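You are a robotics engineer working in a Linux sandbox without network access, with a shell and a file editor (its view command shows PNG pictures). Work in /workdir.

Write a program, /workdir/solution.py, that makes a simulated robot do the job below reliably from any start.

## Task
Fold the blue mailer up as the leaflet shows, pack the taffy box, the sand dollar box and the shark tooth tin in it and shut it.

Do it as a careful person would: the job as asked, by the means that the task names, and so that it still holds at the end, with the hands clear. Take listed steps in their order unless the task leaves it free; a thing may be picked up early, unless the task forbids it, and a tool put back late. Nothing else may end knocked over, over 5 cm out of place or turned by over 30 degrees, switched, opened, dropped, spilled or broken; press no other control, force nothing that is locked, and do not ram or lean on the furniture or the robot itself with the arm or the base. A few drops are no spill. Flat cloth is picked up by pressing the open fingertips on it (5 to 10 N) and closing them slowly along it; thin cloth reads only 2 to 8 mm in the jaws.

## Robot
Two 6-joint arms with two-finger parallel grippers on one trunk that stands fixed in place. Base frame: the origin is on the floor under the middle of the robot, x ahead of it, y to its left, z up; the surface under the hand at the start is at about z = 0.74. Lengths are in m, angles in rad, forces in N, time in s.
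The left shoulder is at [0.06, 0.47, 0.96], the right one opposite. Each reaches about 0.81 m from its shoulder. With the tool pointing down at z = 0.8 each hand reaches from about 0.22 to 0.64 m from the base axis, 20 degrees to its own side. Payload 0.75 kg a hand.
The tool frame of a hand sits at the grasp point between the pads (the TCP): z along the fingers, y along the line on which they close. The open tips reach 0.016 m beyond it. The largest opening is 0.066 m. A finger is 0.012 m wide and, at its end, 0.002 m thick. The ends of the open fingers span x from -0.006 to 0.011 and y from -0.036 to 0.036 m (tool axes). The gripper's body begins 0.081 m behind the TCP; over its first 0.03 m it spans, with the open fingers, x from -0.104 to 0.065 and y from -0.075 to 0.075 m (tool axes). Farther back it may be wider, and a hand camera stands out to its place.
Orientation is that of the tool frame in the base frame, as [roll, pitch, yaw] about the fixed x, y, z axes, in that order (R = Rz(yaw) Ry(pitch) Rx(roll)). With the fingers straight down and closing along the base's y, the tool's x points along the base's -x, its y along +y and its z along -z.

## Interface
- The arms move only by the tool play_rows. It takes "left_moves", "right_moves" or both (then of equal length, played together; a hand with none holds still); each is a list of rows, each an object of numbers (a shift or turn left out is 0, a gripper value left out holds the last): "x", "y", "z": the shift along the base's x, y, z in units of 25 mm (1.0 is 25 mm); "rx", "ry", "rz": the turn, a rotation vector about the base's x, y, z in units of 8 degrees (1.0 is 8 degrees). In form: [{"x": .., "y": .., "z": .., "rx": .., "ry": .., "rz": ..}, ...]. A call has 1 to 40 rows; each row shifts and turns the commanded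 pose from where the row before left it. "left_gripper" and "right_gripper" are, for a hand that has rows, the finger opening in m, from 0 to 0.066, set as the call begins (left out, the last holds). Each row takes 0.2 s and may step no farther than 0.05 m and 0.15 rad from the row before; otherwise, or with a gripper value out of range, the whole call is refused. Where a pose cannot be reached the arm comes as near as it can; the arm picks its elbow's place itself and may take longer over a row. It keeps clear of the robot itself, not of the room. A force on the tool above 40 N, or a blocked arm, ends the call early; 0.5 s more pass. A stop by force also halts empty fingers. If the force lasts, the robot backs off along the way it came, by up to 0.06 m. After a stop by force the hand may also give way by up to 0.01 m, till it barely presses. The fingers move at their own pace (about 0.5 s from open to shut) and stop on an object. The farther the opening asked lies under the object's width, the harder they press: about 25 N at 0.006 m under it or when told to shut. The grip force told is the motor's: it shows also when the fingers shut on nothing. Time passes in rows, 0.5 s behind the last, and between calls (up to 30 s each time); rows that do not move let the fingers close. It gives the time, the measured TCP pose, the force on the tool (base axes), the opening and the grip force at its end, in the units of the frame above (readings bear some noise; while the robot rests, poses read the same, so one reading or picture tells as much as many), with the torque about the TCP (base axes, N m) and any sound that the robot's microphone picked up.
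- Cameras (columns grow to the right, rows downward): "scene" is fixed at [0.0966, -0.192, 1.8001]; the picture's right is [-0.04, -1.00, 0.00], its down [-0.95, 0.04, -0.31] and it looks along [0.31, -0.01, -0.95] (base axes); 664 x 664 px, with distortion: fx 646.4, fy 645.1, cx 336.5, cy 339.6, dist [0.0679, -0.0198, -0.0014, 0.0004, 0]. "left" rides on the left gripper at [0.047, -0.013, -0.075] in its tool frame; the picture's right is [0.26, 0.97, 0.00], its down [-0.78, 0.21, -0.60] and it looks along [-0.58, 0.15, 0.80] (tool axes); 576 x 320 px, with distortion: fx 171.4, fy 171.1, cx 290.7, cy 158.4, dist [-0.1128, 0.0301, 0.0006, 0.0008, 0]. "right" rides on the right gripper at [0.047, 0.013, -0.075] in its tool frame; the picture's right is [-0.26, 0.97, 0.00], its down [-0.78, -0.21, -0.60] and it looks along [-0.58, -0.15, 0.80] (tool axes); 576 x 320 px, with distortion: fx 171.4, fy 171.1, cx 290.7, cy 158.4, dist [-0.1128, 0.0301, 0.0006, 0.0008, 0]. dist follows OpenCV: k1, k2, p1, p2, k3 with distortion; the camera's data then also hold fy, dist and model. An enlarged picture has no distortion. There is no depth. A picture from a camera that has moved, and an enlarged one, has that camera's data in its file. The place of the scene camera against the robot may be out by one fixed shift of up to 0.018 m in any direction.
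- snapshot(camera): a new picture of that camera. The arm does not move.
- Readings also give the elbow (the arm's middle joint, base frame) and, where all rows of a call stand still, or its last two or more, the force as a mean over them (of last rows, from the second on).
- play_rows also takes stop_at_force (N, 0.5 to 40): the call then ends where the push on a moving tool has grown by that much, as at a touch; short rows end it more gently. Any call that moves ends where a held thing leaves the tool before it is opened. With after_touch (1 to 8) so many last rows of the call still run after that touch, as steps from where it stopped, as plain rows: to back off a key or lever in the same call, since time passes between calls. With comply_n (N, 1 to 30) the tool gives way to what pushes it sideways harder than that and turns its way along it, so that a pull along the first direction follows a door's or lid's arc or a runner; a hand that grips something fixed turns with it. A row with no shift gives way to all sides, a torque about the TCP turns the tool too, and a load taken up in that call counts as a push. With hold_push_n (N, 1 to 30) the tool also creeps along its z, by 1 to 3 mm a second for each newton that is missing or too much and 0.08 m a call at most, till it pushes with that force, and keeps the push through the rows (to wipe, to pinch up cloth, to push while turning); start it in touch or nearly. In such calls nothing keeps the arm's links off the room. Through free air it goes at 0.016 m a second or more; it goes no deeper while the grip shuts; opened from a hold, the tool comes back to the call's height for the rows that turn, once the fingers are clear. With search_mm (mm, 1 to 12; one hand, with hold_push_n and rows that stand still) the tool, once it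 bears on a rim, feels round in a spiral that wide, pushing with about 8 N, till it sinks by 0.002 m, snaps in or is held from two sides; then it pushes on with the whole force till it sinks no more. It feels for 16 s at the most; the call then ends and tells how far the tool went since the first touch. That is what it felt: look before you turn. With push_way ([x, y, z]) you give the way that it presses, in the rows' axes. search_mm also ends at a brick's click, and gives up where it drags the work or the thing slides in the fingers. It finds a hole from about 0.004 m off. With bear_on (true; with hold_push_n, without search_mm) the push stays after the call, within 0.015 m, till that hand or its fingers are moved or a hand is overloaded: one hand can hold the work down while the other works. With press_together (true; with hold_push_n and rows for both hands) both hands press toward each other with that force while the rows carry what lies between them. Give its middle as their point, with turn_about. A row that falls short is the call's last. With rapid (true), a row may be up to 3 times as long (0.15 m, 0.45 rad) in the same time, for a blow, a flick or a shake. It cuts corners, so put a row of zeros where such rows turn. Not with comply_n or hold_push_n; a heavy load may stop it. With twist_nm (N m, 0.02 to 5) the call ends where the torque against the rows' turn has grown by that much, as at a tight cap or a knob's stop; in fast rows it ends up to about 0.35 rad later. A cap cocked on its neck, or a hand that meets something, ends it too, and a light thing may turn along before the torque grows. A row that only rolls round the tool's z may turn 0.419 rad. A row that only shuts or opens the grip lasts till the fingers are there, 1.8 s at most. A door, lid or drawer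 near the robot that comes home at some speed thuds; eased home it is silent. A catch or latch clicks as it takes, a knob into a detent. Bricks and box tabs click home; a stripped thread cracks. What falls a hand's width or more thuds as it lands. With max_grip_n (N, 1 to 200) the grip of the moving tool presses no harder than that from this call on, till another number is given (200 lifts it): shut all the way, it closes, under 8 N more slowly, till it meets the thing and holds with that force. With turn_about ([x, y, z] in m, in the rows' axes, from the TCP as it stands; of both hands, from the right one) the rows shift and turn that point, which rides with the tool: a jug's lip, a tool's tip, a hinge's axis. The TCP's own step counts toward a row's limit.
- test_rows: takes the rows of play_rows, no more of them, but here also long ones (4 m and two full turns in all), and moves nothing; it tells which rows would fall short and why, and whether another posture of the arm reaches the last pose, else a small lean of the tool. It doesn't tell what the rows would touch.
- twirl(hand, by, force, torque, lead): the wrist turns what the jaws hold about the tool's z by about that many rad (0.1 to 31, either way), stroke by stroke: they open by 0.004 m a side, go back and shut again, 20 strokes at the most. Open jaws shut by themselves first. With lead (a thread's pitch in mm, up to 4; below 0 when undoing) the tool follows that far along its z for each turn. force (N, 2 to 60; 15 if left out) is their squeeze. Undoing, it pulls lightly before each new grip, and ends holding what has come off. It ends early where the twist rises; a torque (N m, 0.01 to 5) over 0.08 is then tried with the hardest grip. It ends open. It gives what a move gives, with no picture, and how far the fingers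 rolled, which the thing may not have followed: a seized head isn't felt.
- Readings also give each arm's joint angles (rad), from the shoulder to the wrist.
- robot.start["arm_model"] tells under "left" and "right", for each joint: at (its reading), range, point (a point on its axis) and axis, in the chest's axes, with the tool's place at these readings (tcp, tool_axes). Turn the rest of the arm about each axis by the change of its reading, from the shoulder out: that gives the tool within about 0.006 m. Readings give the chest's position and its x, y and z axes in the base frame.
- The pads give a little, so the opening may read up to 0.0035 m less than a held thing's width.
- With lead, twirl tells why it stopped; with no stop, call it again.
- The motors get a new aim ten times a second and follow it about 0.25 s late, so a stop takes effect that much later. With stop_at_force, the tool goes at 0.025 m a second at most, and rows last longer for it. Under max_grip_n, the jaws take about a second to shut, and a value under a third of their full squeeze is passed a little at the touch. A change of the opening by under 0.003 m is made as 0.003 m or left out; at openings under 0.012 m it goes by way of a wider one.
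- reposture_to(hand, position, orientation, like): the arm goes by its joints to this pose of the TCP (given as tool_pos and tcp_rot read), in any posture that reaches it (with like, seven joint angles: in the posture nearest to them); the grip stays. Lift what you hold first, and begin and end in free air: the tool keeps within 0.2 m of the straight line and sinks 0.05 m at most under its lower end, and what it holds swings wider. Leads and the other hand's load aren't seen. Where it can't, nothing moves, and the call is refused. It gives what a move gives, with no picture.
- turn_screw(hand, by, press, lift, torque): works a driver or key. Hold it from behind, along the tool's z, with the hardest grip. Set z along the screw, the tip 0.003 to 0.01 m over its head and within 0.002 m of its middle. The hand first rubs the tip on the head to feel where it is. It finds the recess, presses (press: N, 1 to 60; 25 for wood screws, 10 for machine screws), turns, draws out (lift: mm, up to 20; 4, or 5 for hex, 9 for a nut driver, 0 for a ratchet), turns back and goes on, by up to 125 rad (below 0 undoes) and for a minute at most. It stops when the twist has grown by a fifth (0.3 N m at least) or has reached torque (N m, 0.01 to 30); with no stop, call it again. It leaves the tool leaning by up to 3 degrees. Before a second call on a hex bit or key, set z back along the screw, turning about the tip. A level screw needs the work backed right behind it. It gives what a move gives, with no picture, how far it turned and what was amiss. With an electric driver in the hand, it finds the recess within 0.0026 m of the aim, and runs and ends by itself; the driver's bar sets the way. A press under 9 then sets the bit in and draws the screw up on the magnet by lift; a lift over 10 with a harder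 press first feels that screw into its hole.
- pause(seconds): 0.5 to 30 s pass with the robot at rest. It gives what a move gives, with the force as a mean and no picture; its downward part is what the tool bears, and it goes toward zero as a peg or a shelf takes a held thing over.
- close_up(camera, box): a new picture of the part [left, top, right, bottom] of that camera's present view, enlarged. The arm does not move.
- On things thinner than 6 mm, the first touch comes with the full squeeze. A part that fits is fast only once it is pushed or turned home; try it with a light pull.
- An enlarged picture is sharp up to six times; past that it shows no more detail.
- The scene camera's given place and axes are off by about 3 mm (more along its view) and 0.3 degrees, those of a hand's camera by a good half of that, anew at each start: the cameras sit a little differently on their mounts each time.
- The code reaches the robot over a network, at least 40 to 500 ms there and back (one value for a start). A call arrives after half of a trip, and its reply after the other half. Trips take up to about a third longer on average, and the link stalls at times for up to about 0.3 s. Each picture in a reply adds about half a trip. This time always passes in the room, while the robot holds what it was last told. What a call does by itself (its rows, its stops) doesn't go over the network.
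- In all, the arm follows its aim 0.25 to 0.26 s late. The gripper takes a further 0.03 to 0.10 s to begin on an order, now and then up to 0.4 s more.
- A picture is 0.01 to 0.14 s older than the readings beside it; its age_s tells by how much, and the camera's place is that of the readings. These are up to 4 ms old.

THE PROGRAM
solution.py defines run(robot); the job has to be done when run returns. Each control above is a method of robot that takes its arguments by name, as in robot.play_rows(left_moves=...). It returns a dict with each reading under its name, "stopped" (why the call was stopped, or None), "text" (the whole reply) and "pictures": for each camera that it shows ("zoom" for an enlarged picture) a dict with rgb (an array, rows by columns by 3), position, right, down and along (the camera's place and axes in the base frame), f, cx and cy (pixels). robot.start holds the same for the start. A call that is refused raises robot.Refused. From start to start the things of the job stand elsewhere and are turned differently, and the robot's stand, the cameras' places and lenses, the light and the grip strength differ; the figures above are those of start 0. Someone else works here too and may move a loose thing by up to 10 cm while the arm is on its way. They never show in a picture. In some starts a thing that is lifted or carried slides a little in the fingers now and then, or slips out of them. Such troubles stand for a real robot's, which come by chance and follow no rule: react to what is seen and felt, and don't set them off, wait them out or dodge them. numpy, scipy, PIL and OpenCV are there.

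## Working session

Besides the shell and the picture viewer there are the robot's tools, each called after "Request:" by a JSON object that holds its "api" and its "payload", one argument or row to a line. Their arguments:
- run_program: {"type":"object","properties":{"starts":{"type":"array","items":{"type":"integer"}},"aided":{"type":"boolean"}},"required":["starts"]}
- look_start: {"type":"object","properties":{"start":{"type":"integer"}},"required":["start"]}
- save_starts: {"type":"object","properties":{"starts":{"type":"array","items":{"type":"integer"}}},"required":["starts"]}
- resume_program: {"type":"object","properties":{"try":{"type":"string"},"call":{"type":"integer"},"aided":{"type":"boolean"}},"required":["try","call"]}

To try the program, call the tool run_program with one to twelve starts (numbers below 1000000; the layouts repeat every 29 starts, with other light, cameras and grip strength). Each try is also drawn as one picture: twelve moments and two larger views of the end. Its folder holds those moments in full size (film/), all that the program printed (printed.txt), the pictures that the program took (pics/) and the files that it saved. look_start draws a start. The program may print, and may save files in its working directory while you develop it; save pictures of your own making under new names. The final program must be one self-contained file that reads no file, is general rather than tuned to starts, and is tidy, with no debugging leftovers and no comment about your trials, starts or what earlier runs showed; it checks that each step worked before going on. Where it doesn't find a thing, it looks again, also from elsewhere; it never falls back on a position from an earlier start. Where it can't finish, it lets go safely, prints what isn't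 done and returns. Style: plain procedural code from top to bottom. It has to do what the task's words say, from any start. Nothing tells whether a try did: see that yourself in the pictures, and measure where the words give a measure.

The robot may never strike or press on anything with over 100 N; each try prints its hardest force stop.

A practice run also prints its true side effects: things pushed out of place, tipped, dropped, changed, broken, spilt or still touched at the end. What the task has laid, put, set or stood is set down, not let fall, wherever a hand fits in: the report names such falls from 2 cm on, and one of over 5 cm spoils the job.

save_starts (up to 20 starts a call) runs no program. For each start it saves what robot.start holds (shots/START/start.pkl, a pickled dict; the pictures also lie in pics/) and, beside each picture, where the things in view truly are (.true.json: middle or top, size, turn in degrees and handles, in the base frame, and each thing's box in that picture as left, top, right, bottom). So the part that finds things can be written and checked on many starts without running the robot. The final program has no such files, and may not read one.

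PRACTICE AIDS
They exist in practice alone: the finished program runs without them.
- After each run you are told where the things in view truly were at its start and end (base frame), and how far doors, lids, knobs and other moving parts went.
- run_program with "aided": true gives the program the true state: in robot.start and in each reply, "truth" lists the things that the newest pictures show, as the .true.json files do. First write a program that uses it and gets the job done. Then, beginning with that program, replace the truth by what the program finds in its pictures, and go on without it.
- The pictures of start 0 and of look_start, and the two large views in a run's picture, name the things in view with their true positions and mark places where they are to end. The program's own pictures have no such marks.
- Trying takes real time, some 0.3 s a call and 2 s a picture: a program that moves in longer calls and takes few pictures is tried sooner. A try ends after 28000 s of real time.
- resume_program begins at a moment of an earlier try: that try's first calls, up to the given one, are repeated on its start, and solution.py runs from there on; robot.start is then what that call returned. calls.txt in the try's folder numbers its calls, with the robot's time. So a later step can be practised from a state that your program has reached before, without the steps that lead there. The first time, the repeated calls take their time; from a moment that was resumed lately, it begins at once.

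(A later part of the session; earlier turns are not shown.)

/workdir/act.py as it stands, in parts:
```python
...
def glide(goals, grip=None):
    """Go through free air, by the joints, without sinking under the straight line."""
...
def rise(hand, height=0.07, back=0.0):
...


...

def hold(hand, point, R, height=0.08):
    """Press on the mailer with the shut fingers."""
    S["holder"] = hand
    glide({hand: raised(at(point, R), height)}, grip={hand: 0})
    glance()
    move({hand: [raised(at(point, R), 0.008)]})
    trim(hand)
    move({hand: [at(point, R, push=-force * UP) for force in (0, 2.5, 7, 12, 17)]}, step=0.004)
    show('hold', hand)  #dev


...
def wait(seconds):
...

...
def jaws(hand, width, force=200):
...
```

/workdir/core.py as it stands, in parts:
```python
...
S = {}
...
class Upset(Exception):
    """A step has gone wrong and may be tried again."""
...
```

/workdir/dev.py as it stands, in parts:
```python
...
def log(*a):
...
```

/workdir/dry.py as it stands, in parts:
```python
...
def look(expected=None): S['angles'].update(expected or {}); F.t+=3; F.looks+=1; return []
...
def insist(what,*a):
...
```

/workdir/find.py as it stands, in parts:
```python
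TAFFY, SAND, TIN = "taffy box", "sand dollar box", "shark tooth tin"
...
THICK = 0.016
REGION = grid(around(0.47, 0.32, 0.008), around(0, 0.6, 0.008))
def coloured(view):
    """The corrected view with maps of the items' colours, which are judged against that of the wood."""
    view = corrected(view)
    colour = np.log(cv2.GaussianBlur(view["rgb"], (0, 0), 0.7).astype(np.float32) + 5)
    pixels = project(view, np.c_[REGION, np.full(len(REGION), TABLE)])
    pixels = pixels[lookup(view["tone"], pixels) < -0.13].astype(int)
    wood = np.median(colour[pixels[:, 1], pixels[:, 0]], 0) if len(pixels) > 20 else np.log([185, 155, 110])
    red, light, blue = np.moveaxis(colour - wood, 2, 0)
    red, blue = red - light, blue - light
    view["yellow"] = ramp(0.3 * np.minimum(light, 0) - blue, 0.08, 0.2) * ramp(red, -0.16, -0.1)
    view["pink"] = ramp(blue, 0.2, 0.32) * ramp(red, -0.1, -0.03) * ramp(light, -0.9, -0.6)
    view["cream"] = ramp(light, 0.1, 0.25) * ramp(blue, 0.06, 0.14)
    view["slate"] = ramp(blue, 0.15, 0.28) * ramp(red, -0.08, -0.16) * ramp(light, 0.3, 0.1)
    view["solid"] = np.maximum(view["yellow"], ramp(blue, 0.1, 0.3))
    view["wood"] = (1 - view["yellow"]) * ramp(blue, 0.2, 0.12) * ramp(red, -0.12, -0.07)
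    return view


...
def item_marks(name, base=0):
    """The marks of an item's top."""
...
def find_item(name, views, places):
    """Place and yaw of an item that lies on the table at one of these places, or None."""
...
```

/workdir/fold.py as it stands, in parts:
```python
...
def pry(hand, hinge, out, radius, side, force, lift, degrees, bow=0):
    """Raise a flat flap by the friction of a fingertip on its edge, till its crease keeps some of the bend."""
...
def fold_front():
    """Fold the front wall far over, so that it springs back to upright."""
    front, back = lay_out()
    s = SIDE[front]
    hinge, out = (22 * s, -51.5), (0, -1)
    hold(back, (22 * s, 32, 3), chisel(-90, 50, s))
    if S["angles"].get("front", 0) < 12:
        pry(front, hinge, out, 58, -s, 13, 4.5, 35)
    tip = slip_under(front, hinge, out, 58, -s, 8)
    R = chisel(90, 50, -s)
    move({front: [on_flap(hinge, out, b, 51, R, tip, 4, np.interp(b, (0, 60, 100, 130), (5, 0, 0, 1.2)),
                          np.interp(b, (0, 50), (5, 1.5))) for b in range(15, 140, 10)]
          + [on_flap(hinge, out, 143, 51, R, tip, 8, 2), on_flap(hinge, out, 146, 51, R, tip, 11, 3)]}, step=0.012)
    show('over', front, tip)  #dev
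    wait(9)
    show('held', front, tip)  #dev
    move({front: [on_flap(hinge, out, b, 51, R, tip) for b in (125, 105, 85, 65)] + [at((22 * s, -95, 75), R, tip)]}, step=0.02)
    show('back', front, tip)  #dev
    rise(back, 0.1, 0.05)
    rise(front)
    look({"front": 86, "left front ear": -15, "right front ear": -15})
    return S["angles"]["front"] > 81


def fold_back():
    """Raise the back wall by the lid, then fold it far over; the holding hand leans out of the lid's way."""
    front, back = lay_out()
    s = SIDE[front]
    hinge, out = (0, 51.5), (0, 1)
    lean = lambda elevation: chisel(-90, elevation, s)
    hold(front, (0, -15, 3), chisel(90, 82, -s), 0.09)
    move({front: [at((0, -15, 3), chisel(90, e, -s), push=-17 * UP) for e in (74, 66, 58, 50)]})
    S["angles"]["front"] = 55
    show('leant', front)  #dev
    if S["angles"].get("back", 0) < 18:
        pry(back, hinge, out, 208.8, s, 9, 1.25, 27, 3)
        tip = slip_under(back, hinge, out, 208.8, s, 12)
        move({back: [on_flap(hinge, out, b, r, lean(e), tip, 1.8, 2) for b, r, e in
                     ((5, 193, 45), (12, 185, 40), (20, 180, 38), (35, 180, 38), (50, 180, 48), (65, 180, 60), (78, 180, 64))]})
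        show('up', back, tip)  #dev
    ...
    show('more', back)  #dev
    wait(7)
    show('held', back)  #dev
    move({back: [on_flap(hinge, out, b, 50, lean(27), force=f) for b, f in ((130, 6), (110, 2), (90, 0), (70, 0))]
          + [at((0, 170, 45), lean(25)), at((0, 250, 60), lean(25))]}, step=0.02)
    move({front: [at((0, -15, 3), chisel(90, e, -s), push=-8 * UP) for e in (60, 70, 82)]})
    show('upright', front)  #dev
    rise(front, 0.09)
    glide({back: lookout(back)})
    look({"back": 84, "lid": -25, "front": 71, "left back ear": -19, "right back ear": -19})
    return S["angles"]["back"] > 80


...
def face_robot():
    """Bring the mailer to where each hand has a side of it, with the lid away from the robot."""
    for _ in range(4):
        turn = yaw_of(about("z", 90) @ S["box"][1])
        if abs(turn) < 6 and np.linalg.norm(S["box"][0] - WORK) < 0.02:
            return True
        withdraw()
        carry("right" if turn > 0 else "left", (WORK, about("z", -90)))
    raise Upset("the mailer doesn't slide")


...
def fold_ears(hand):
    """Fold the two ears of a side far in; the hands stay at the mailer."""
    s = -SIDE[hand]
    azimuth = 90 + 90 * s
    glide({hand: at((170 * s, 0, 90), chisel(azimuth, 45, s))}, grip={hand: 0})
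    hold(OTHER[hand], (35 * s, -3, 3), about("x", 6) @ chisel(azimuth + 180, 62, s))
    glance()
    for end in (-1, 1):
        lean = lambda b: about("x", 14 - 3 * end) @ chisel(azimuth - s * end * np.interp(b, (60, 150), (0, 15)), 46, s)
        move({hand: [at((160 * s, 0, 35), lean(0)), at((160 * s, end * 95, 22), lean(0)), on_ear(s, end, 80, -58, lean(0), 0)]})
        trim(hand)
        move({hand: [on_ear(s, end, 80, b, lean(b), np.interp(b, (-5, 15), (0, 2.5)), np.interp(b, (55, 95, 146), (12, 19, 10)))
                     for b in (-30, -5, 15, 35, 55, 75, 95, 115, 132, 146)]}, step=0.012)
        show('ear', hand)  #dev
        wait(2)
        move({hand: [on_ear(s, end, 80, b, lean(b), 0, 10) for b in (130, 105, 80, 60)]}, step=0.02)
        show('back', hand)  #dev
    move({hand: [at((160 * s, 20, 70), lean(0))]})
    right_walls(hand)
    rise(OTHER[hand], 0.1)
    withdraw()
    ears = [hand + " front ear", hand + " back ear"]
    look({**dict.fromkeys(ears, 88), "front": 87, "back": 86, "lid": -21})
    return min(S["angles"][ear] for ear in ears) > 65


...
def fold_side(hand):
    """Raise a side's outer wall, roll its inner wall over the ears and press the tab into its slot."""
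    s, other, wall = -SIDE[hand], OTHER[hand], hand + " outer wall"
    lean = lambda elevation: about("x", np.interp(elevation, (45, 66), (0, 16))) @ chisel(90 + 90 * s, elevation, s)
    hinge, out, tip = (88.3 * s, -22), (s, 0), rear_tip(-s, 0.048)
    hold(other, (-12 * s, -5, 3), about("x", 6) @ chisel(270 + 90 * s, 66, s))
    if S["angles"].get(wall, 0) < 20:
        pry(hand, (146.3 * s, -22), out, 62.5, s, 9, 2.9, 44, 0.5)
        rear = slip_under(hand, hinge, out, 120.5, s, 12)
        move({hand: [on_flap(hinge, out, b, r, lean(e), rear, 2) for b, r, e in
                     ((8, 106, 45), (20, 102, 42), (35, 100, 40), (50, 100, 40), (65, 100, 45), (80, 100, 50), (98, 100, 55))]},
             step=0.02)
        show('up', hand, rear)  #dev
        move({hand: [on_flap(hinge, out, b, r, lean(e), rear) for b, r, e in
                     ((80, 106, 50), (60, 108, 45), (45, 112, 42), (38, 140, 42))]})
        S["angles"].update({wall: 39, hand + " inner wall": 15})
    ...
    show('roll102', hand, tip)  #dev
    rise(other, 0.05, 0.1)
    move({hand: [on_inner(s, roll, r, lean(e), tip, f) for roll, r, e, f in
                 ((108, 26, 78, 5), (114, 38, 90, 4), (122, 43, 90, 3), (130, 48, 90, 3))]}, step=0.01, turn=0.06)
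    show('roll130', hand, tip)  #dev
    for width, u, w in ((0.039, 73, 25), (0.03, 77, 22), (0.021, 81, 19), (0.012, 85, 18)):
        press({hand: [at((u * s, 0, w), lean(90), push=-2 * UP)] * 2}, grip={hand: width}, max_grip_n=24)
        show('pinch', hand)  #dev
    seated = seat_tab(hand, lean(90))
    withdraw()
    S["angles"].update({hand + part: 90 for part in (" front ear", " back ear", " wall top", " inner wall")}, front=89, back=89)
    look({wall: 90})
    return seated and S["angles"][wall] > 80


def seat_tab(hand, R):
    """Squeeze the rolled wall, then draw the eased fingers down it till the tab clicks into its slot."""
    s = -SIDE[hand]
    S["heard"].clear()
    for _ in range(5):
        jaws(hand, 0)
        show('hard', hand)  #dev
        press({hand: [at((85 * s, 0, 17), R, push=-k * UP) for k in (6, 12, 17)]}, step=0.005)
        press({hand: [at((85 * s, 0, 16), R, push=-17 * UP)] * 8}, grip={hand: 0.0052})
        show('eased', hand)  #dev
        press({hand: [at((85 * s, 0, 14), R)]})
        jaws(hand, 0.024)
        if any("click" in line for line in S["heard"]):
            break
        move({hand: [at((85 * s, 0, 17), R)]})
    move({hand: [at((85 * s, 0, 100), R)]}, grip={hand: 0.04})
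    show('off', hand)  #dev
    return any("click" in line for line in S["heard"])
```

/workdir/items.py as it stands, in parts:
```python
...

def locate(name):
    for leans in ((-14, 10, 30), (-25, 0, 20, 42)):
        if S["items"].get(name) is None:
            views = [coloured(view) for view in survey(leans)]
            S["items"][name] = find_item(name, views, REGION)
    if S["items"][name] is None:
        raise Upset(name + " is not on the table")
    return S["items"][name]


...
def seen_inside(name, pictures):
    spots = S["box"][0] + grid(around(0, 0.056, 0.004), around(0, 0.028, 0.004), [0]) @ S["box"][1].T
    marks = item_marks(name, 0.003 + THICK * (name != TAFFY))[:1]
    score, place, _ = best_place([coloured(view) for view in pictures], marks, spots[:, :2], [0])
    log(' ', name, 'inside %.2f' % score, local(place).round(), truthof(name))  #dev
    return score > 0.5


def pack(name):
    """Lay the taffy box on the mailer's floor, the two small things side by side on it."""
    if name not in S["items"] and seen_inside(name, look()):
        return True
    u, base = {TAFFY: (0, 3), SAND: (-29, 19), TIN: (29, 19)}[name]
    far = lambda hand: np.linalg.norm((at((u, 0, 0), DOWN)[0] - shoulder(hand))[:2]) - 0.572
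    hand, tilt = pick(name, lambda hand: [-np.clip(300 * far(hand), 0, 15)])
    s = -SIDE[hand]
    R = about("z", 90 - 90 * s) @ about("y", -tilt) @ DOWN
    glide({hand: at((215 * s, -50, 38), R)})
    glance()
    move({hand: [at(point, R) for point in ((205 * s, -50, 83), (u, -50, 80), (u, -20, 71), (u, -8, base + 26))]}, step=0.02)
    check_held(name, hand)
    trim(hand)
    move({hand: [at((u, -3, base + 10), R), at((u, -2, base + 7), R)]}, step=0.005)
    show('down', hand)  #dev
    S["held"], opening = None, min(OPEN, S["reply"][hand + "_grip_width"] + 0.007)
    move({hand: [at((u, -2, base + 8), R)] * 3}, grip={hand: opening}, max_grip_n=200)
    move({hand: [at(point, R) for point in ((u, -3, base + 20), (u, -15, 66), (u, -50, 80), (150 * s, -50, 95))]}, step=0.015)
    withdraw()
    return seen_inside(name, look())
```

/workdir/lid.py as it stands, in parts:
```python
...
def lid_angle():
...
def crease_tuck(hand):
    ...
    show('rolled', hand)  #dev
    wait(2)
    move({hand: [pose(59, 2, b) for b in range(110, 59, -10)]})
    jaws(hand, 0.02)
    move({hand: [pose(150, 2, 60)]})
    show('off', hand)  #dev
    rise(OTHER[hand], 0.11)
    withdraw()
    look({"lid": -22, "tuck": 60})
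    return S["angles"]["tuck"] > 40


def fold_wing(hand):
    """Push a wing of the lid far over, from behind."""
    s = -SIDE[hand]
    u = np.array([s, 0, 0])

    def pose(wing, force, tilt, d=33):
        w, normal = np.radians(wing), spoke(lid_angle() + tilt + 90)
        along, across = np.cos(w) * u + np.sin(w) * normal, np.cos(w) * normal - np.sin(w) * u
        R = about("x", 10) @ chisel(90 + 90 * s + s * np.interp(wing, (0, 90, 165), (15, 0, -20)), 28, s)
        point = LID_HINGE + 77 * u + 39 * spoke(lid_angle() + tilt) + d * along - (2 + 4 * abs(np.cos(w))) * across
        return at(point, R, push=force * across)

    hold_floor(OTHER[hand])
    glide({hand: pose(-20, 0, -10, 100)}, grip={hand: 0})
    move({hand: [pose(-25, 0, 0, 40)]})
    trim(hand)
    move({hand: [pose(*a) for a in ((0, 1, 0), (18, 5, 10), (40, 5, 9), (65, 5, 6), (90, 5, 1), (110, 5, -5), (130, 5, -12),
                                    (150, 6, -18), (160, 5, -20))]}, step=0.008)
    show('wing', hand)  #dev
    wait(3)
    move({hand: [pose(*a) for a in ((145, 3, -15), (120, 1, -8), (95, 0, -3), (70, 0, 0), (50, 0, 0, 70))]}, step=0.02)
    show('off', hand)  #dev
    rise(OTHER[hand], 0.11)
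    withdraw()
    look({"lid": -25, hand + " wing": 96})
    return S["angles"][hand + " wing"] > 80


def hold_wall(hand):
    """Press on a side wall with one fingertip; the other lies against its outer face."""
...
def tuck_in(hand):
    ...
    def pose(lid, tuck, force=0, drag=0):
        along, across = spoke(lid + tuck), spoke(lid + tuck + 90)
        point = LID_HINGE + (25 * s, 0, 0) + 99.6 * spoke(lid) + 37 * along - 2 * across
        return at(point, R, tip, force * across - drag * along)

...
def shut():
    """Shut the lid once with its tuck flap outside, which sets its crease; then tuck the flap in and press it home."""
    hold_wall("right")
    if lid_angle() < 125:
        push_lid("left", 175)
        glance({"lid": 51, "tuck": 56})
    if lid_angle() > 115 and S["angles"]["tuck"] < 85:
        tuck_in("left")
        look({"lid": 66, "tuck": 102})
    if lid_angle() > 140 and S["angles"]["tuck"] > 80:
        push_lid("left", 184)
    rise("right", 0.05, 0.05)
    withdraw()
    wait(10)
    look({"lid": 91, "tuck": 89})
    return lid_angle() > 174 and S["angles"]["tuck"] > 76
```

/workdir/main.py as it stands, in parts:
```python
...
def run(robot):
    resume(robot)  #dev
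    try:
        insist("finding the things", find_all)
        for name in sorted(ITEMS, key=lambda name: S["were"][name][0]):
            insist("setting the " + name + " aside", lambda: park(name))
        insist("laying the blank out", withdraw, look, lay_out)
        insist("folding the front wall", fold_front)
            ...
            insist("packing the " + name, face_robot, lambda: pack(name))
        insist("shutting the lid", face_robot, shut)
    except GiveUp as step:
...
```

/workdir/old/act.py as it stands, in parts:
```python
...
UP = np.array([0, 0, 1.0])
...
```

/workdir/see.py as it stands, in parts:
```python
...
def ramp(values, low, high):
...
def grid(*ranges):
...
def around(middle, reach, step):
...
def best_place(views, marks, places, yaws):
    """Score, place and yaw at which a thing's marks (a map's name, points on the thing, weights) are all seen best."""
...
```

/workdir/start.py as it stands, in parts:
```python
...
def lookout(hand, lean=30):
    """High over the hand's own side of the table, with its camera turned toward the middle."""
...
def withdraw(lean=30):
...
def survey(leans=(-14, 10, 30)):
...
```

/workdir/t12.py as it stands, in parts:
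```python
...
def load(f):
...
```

View /workdir/m0.png

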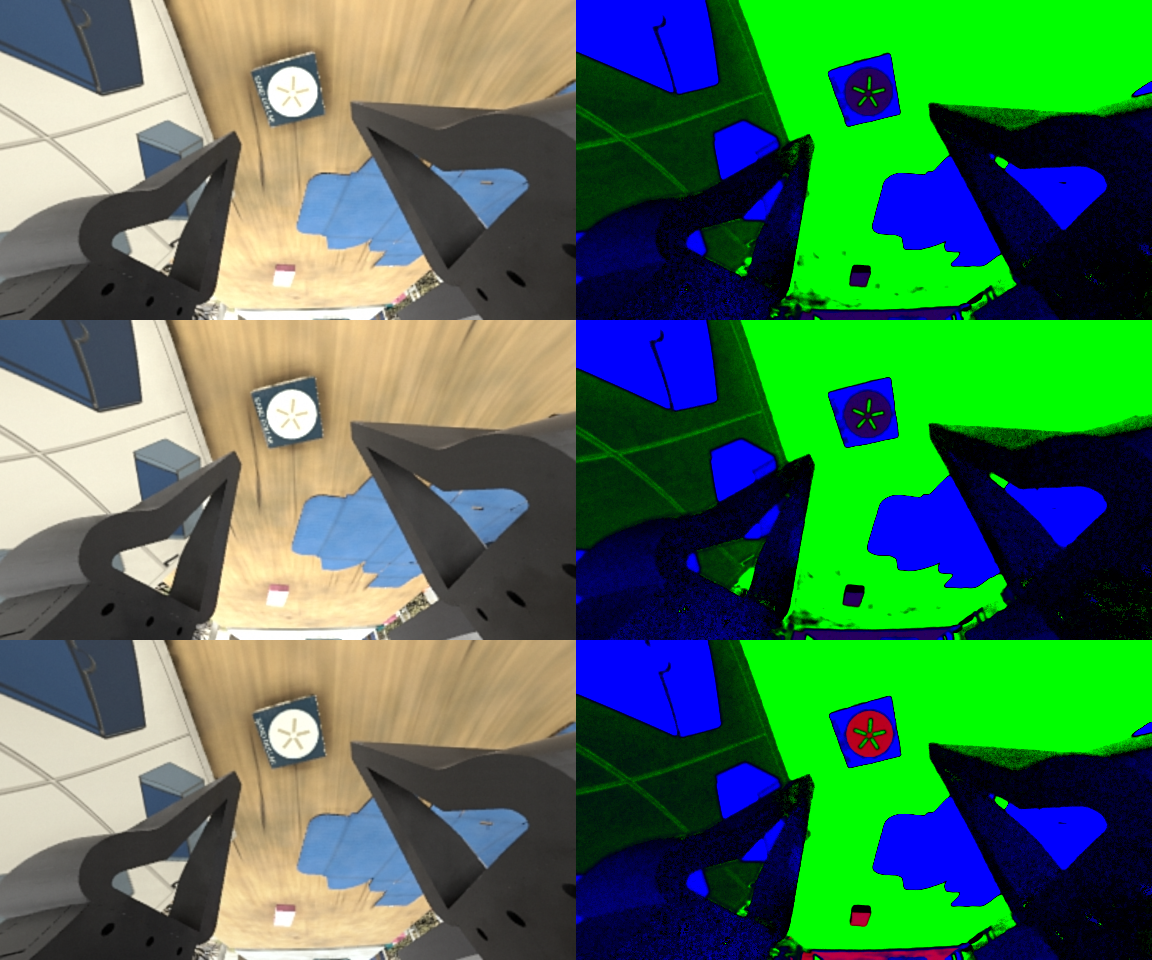

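```bash
cd /workdir && python3 - <<'E'
def sub(f,a,b):
    s=open(f).read(); assert s.count(a)==1,(f,a,s.count(a)); open(f,'w').write(s.replace(a,b))
sub('find.py','''ramp(light, 0.1, 0.25) * ramp(blue, 0.06, 0.14)''','''ramp(colour[..., 1] - min(wood[1], np.log(195)), 0.1, 0.25) * ramp(blue, 0.06, 0.14)''')
E
cat > t19.py <<'E'
# seen_inside scores after each packing step
from t12 import *
import re
for r in sys.argv[1:]:
    L=open(r+'/log.txt').read().split('\n'); out=[]
    for i,l in enumerate(L):
        if l.startswith('CKPT packing') or l.startswith('CKPT folding the right wing'):
            k=int([x for x in L[:i] if 'LOOK' in x][-1].split()[1]); d=load(r+'/v%02d_look.pkl'%k)
            V=[coloured(v) for v in d['views']]; spots=S["box"][0]+grid(around(0,0.056,0.004),around(0,0.028,0.004),[0])@S["box"][1].T
            sc=lambda n,m: best_place(V,item_marks(n,0.003+THICK*(n!=TAFFY))[:m],spots[:,:2],[0])[0]
            out.append('%.1f %.1f/%.1f %.1f'%(sc(TAFFY,1),sc(SAND,1),sc(SAND,2),sc(TIN,1)))
    print(r[5:].ljust(14),' | '.join(out))
E
python3 t19.py runs/055_* runs/058_* & python3 t18.py runs/05[58]_*/v*_{sand,taff,shar}.pkl > /tmp/t18.txt; wait; cat /tmp/t18.txt | cut -c1-130; ls runs/05[58]_*/v*_{sand,taff,shar}.pkl | wc -l
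```

```text
055_start10    0.0 0.0/0.0 0.0 | 2.9 0.0/0.0 0.0 | 2.3 1.5/1.5 0.0 | 0.0 1.9/1.9 3.0
055_start12    0.0 0.0/0.0 0.0 | 2.0 0.0/0.0 0.0 | 1.2 1.3/1.3 0.0 | 0.0 1.5/1.5 2.0
055_start15    0.0 0.0/0.0 0.0 | 2.4 0.0/0.0 0.0 | 2.0 1.7/1.7 0.0 | 0.0 1.7/1.7 2.9
055_start18    0.0 0.0/0.0 0.0 | 2.9 0.0/0.0 0.0 | 2.1 2.2/2.2 0.0 | 0.0 2.2/2.2 3.0
055_start2     0.0 0.0/0.0 0.0 | 2.9 0.0/0.0 0.0 | 1.9 2.1/2.1 0.0 | 0.0 2.1/2.1 3.0
055_start21    0.0 0.0/0.0 0.0 | 3.0 0.0/0.0 0.0 | 2.3 1.8/1.8 0.0 | 0.0 1.8/1.8 2.9
055_start24    0.0 0.0/0.0 0.0 | 2.9 0.0/0.0 0.0 | 2.1 1.0/1.0 0.0 | 0.0 1.0/1.0 3.0
055_start25    
055_start3     0.0 0.0/0.0 0.0 | 1.9 0.0/0.0 0.0 | 1.0 0.8/0.8 0.0 | 0.0 0.7/0.7 2.0
055_start5     0.0 0.0/0.0 0.0 | 2.8 0.0/0.0 0.0 | 2.0 1.0/1.0 0.0 | 0.0 1.3/1.3 3.0
058_start1016  0.0 0.0/0.0 0.0 | 3.0 0.0/0.0 0.0 | 2.0 1.8/1.8 0.0 | 0.0 2.0/2.0 3.0
058_start1019  0.0 0.0/0.0 0.0 | 2.8 0.0/0.0 0.0 | 1.9 1.2/1.2 0.0 | 0.0 1.9/1.9 3.0
058_start1021  0.0 0.0/0.0 0.0 | 2.9 0.0/0.0 0.0 | 2.0 1.7/1.7 0.0 | 0.0 1.7/1.7 3.0
058_start1022  0.0 0.0/0.0 0.0 | 2.9 0.0/0.0 0.0 | 2.2 1.5/1.5 0.0 | 0.0 1.5/1.5 3.0
058_start1023  0.0 0.0/0.0 0.0 | 2.8 0.0/0.0 0.0 | 1.7 1.6/1.6 0.0 | 0.0 1.9/1.9 3.0
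058_start1026  0.0 0.0/0.0 0.0 | 2.9 0.0/0.0 0.0 | 2.0 1.2/1.2 0.0 | 0.0 1.4/1.4 3.0
058_start1028  
058_start1029  0.0 0.0/0.0 0.0 | 3.0 0.0/0.0 0.0 | 2.1 1.9/1.9 0.0 | 0.0 1.9/1.9 2.8
058_start1031  0.0 0.0/0.0 0.0 | 3.0 0.0/0.0 0.0 | 2.2 1.7/1.7 0.0 | 0.0 2.2/2.2 2.9
058_start1032  
058_start1034  0.0 0.0/0.0 0.0 | 2.9 0.0/0.0 0.0 | 2.1 1.6/1.6 0.0 | 0.0 1.5/1.5 3.0
058_start1040  0.0 0.0/0.0 0.0 | 3.0 0.0/0.0 0.0 | 2.0 1.3/1.3 0.0 | 0.0 1.4/1.4 2.5
055_start3/v05_sand.pkl [0.86 0.6  0.34] [0.99 1.06 1.1 ] [-6.  1.]
055_start3/v45_sand.pkl [1.   0.88 0.53] [1.  1.2 1.1] [-6.  1.]
058_start1029/v05_sand.pkl [1.   0.6  0.47] [1.   1.19 1.1 ] [8. 0.]
058_start1029/v47_sand.pkl [1.   0.72 0.51] [1.   1.21 1.1 ] [8. 1.]
055_start10/v05_taff.pkl [1.   0.79 0.56] [1.   1.05] [-6. -1.]
055_start10/v42_taff.pkl [1.   0.79 0.57] [1.   1.05] [-6. -1.]
055_start18/v47_taff.pkl [1.   0.78 0.53] [1.   1.05] [ 6. -2.]
055_start18/v50_taff.pkl [0.61 0.21 0.17] [0.29 0.5 ] [8. 0.]
058_start1029/v06_taff.pkl [0.95 0.48 0.29] [1.   0.82] [  6. -13.]
058_start1029/v07_taff.pkl [0.77 0.28 0.14] [1.   0.69] [33.  2.]
058_start1021/v54_shar.pkl [0.78 0.38 0.17] [0.88 1.1 ] [-3.  3.]
058_start1029/v03_shar.pkl [1.   0.59 0.29] [1.  1.1] [6. 1.]
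058_start1029/v50_shar.pkl [1.   0.59 0.29] [1.  1.1] [6. 1.]
193
```

```bash
cd /workdir && sed -n '1,/CKPT laying/p' runs/058_start1029/log.txt | cut -c1-140 | head -32; python3 t18.py -d runs/058_start1029/v0{6,7}_taff.pkl runs/058_start1029/v05_sand.pkl; python3 -c "
import cv2; im=cv2.imread('/workdir/m0.png')[:,:576]; cv2.imwrite('/workdir/m0.png',cv2.resize(cv2.hconcat([im[:320],im[320:640],im[640:]]),None,fx=.75,fy=.75))"
```

```text
STEP finding the things
cal box(0 0 y-0) 0.27 0.01 [60, 66, 76, 79, 84]
  taffy box err [ 1. -2.] y-1
  sand dollar box err [-3. -3.] y-1
  shark tooth tin err [-3.  0.] y0
CKPT finding the things 72 t=96
STEP setting the shark tooth tin aside
  shark tooth tin seen [1. 1. 0.] err [-4. -0.] y0
   gripped r tip [360 113   6] d [-1  0  0] F [1 0 5] w52 box(0 -0 y-1)  
  shark tooth tin seen [-1.  1.  0.] err [-6. -1.] y0
CKPT setting the shark tooth tin aside 88 t=120
STEP setting the sand dollar box aside
  sand dollar box seen [ 1.  0. -0.] err [-3. -3.] y-1
   gripped r tip [231 240   4] d [ 2 -1 -2] F [ 6 -4  4] w51 box(0 -0 y-1)  
  sand dollar box seen [2. 1. 0.] err [-8. -1.] y-1
CKPT setting the sand dollar box aside 104 t=144
STEP setting the taffy box aside
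  taffy box seen [  8. -16.   0.] err [-7. 14.] y-1
   gripped l tip [-203  293    4] d [ 0  0 -2] F [  2 -20   3] w44 box(-0 -0 y-1)  
  taffy box seen [16.  0.  0.] err [-35.  -2.] y-2
CKPT setting the taffy box aside 120 t=171
STEP laying the blank out
  LOOK 8  err(-0.1 0.0 y-0.4) moved 0 mis 0.00433 1.88e+03 
  to turn 114 [  87. -179.    0.]
   slid l tip [-118    1    6] d [-1  4  0] F [-8  1 11] w0 box(-19 -2 y-9)  
   slid r tip [99 81  5] d [-4 -1  0] F [  1 -16  12] w0 box(-19 -2 y-9)  
  LOOK 9  err(0.3 -1.2 y-0.6) moved 16 mis 0.00313 1.39e+03 
  to turn 71 [ 38. -84.   0.]
   slid l tip [-108   78    6] d [-2  0  1] F [8 0 1] w0 box(-1 6 y-10)  
   slid r tip [102 -77   5] d [1 1 0] F [ -9 -11  12] w0 box(-1 6 y-10)  
  LOOK 10  err(-0.6 -1.3 y-0.5) moved 8 mis 0.00281 1.31e+03 
  to turn 30 [ 28. -77.   0.]
058_start1029/v06_taff.pkl [0.95 0.48 0.29] [1.   0.82] [  6. -13.]
058_start1029/v07_taff.pkl [0.77 0.28 0.14] [1.   0.69] [33.  2.]
058_start1029/v05_sand.pkl [1.   0.6  0.47] [1.   1.19 1.1 ] [8. 0.]
```

View /workdir/m0.png

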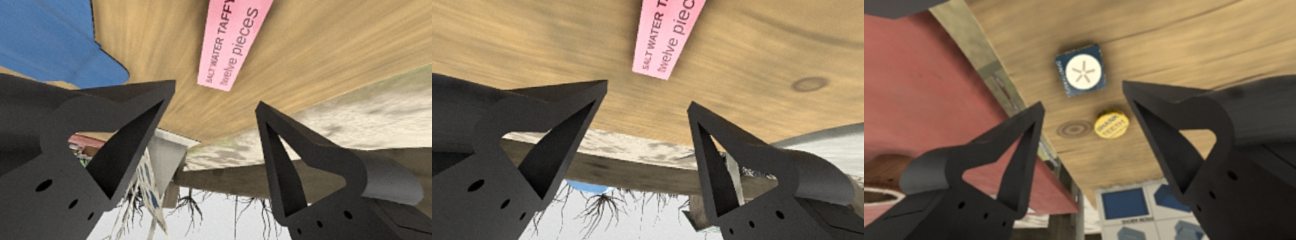

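```bash
cd /workdir && python3 - <<'E'
def sub(f,a,b):
    s=open(f).read(); assert s.count(a)==1,(f,a,s.count(a)); open(f,'w').write(s.replace(a,b))
sub('act.py','''def hold(hand, point''','''def confirm(expected, least):
    """Whether hinges have at least these angles; if they don't seem to, look again from elsewhere."""
    reached = lambda: all(S["angles"][name] > angle for name, angle in least.items())
    look(expected)
    if not reached():
        withdraw(44)
        look(expected)
    return reached()


def hold(hand, point''')
sub('fold.py','''    look({"front": 86, "left front ear": -15, "right front ear": -15})
    return S["angles"]["front"] > 81
''','''    return confirm({"front": 86, "left front ear": -15, "right front ear": -15}, {"front": 81})
''')
sub('fold.py','''    glide({back: lookout(back)})
    look({"back": 84, "lid": -25, "front": 71, "left back ear": -19, "right back ear": -19})
    return S["angles"]["back"] > 80
''','''    withdraw()
    return confirm({"back": 84, "lid": -25, "front": 71, "left back ear": -19, "right back ear": -19}, {"back": 79})
''')
sub('fold.py','push=-17 * UP) for e in (74, 66, 58, 50)','push=-15 * UP) for e in (74, 66, 58, 50)')
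sub('fold.py','''    look({**dict.fromkeys(ears, 88), "front": 87, "back": 86, "lid": -21})
    return min(S["angles"][ear] for ear in ears) > 65
''','''    return confirm({**dict.fromkeys(ears, 88), "front": 87, "back": 86, "lid": -21}, dict.fromkeys(ears, 65))
''')
sub('fold.py','''    if S["angles"].get(wall, 0) < 20:
        pry(''','''    stood = S["angles"].get(wall, 0) > 80
    S["heard"].clear()
    if S["angles"].get(wall, 0) < 20:
        pry(''')
sub('fold.py','''    seated = seat_tab(hand, lean(90))
''','''    clicked = seat_tab(hand, lean(90))
''')
sub('fold.py','''    look({wall: 90})
    return seated and S["angles"][wall] > 80
''','''    return confirm({wall: 90}, {wall: 80}) and (clicked or stood)
''')
sub('fold.py','''    S["heard"].clear()
    for _ in range(5):
''','''    clicked = lambda: any("click" in line for line in S["heard"])
    for stroke in range(5):
''')
sub('fold.py','''        if any("click" in line for line in S["heard"]):
            break
''','''        if stroke > 0 and clicked():
            break
''')
sub('fold.py','''    return any("click" in line for line in S["heard"])
''','''    return clicked()
''')
sub('lid.py','''    look({"lid": -22, "tuck": 60})
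    return S["angles"]["tuck"] > 40
''','''    return confirm({"lid": -22, "tuck": 60}, {"tuck": 40})
''')
sub('lid.py','''    look({"lid": -25, hand + " wing": 96})
    return S["angles"][hand + " wing"] > 80
''','''    return confirm({"lid": -25, hand + " wing": 96}, {hand + " wing": 80})
''')
sub('lid.py','''    hold_wall("right")
    if lid_angle() < 125:''','''    if lid_angle() < 100:
        face_robot()
    hold_wall("right")
    if lid_angle() < 125:''')
sub('lid.py','''    rise("right", 0.05, 0.05)
    withdraw()
    wait(10)
    look({"lid": 91, "tuck": 89})
    return lid_angle() > 174 and S["angles"]["tuck"] > 76
''','''    jaws("right", 0.016)
    rise("right", 0.05, 0.05)
    withdraw()
    wait(10)
    return confirm({"lid": 91, "tuck": 89}, {"lid": 84, "tuck": 76})
''')
sub('main.py','insist("shutting the lid", face_robot, shut)','insist("shutting the lid", shut)')
sub('items.py','''def locate(name):
    for leans in ((-14, 10, 30), (-25, 0, 20, 42)):
        if S["items"].get(name) is None:
            views = [coloured(view) for view in survey(leans)]
            S["items"][name] = find_item(name, views, REGION)
    if S["items"][name] is None:
        raise Upset(name + " is not on the table")
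''','''def on_table(name):
    """Whether an item's place on the table is known, or can be found from one set of views or another."""
    for leans in ((-14, 10, 30), (-25, 0, 20, 42)):
        if S["items"].get(name) is None:
            views = [coloured(view) for view in survey(leans)]
            S["items"][name] = find_item(name, views, REGION)
    return S["items"][name] is not None


def locate(name):
    if not on_table(name):
        raise Upset(name + " is not on the table")
''')
sub('items.py','''(name != TAFFY))[:1]''','''(name != TAFFY))''')
sub('items.py','''    return score > 0.5
''','''    return score > 0.3
''')
sub('items.py','''    if name not in S["items"] and seen_inside(name, look()):
        return True
''','''    if not on_table(name):
        return seen_inside(name, look())
''')
E
sed -i 's/(25 \* s, /(35 * s, /g' lid.py; grep -n "35 \* s" lid.py | cut -c1-150; ./B; python3 dry.py 25 2>&1 | sed -n '/shutting/,$p' | cut -c1-170
```

```text
115:        point = LID_HINGE + (35 * s, 0, 0) + 99.6 * spoke(lid) + 37 * along - 2 * across
125:    move({hand: [pose(158, 104), at((35 * s, -62, 72), R, tip), at((35 * s, -70, 120), R, tip)]}, step=0.012)
-- shutting the lid t=872
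284 run:1581 shut:1504 push_lid:1469 {'l box': (-3, 'dummy/Tuck')}
294 run:1581 shut:1507 tuck_in:1492 {'gap': (2, 'cam/rail')}
295 run:1581 shut:1507 tuck_in:1492 {'gap': (3, 'cam/rail')}
296 run:1581 shut:1507 tuck_in:1494 {'gap': (5, 'cam/rail')}
dry: calls 305 looks 44 time 969
```

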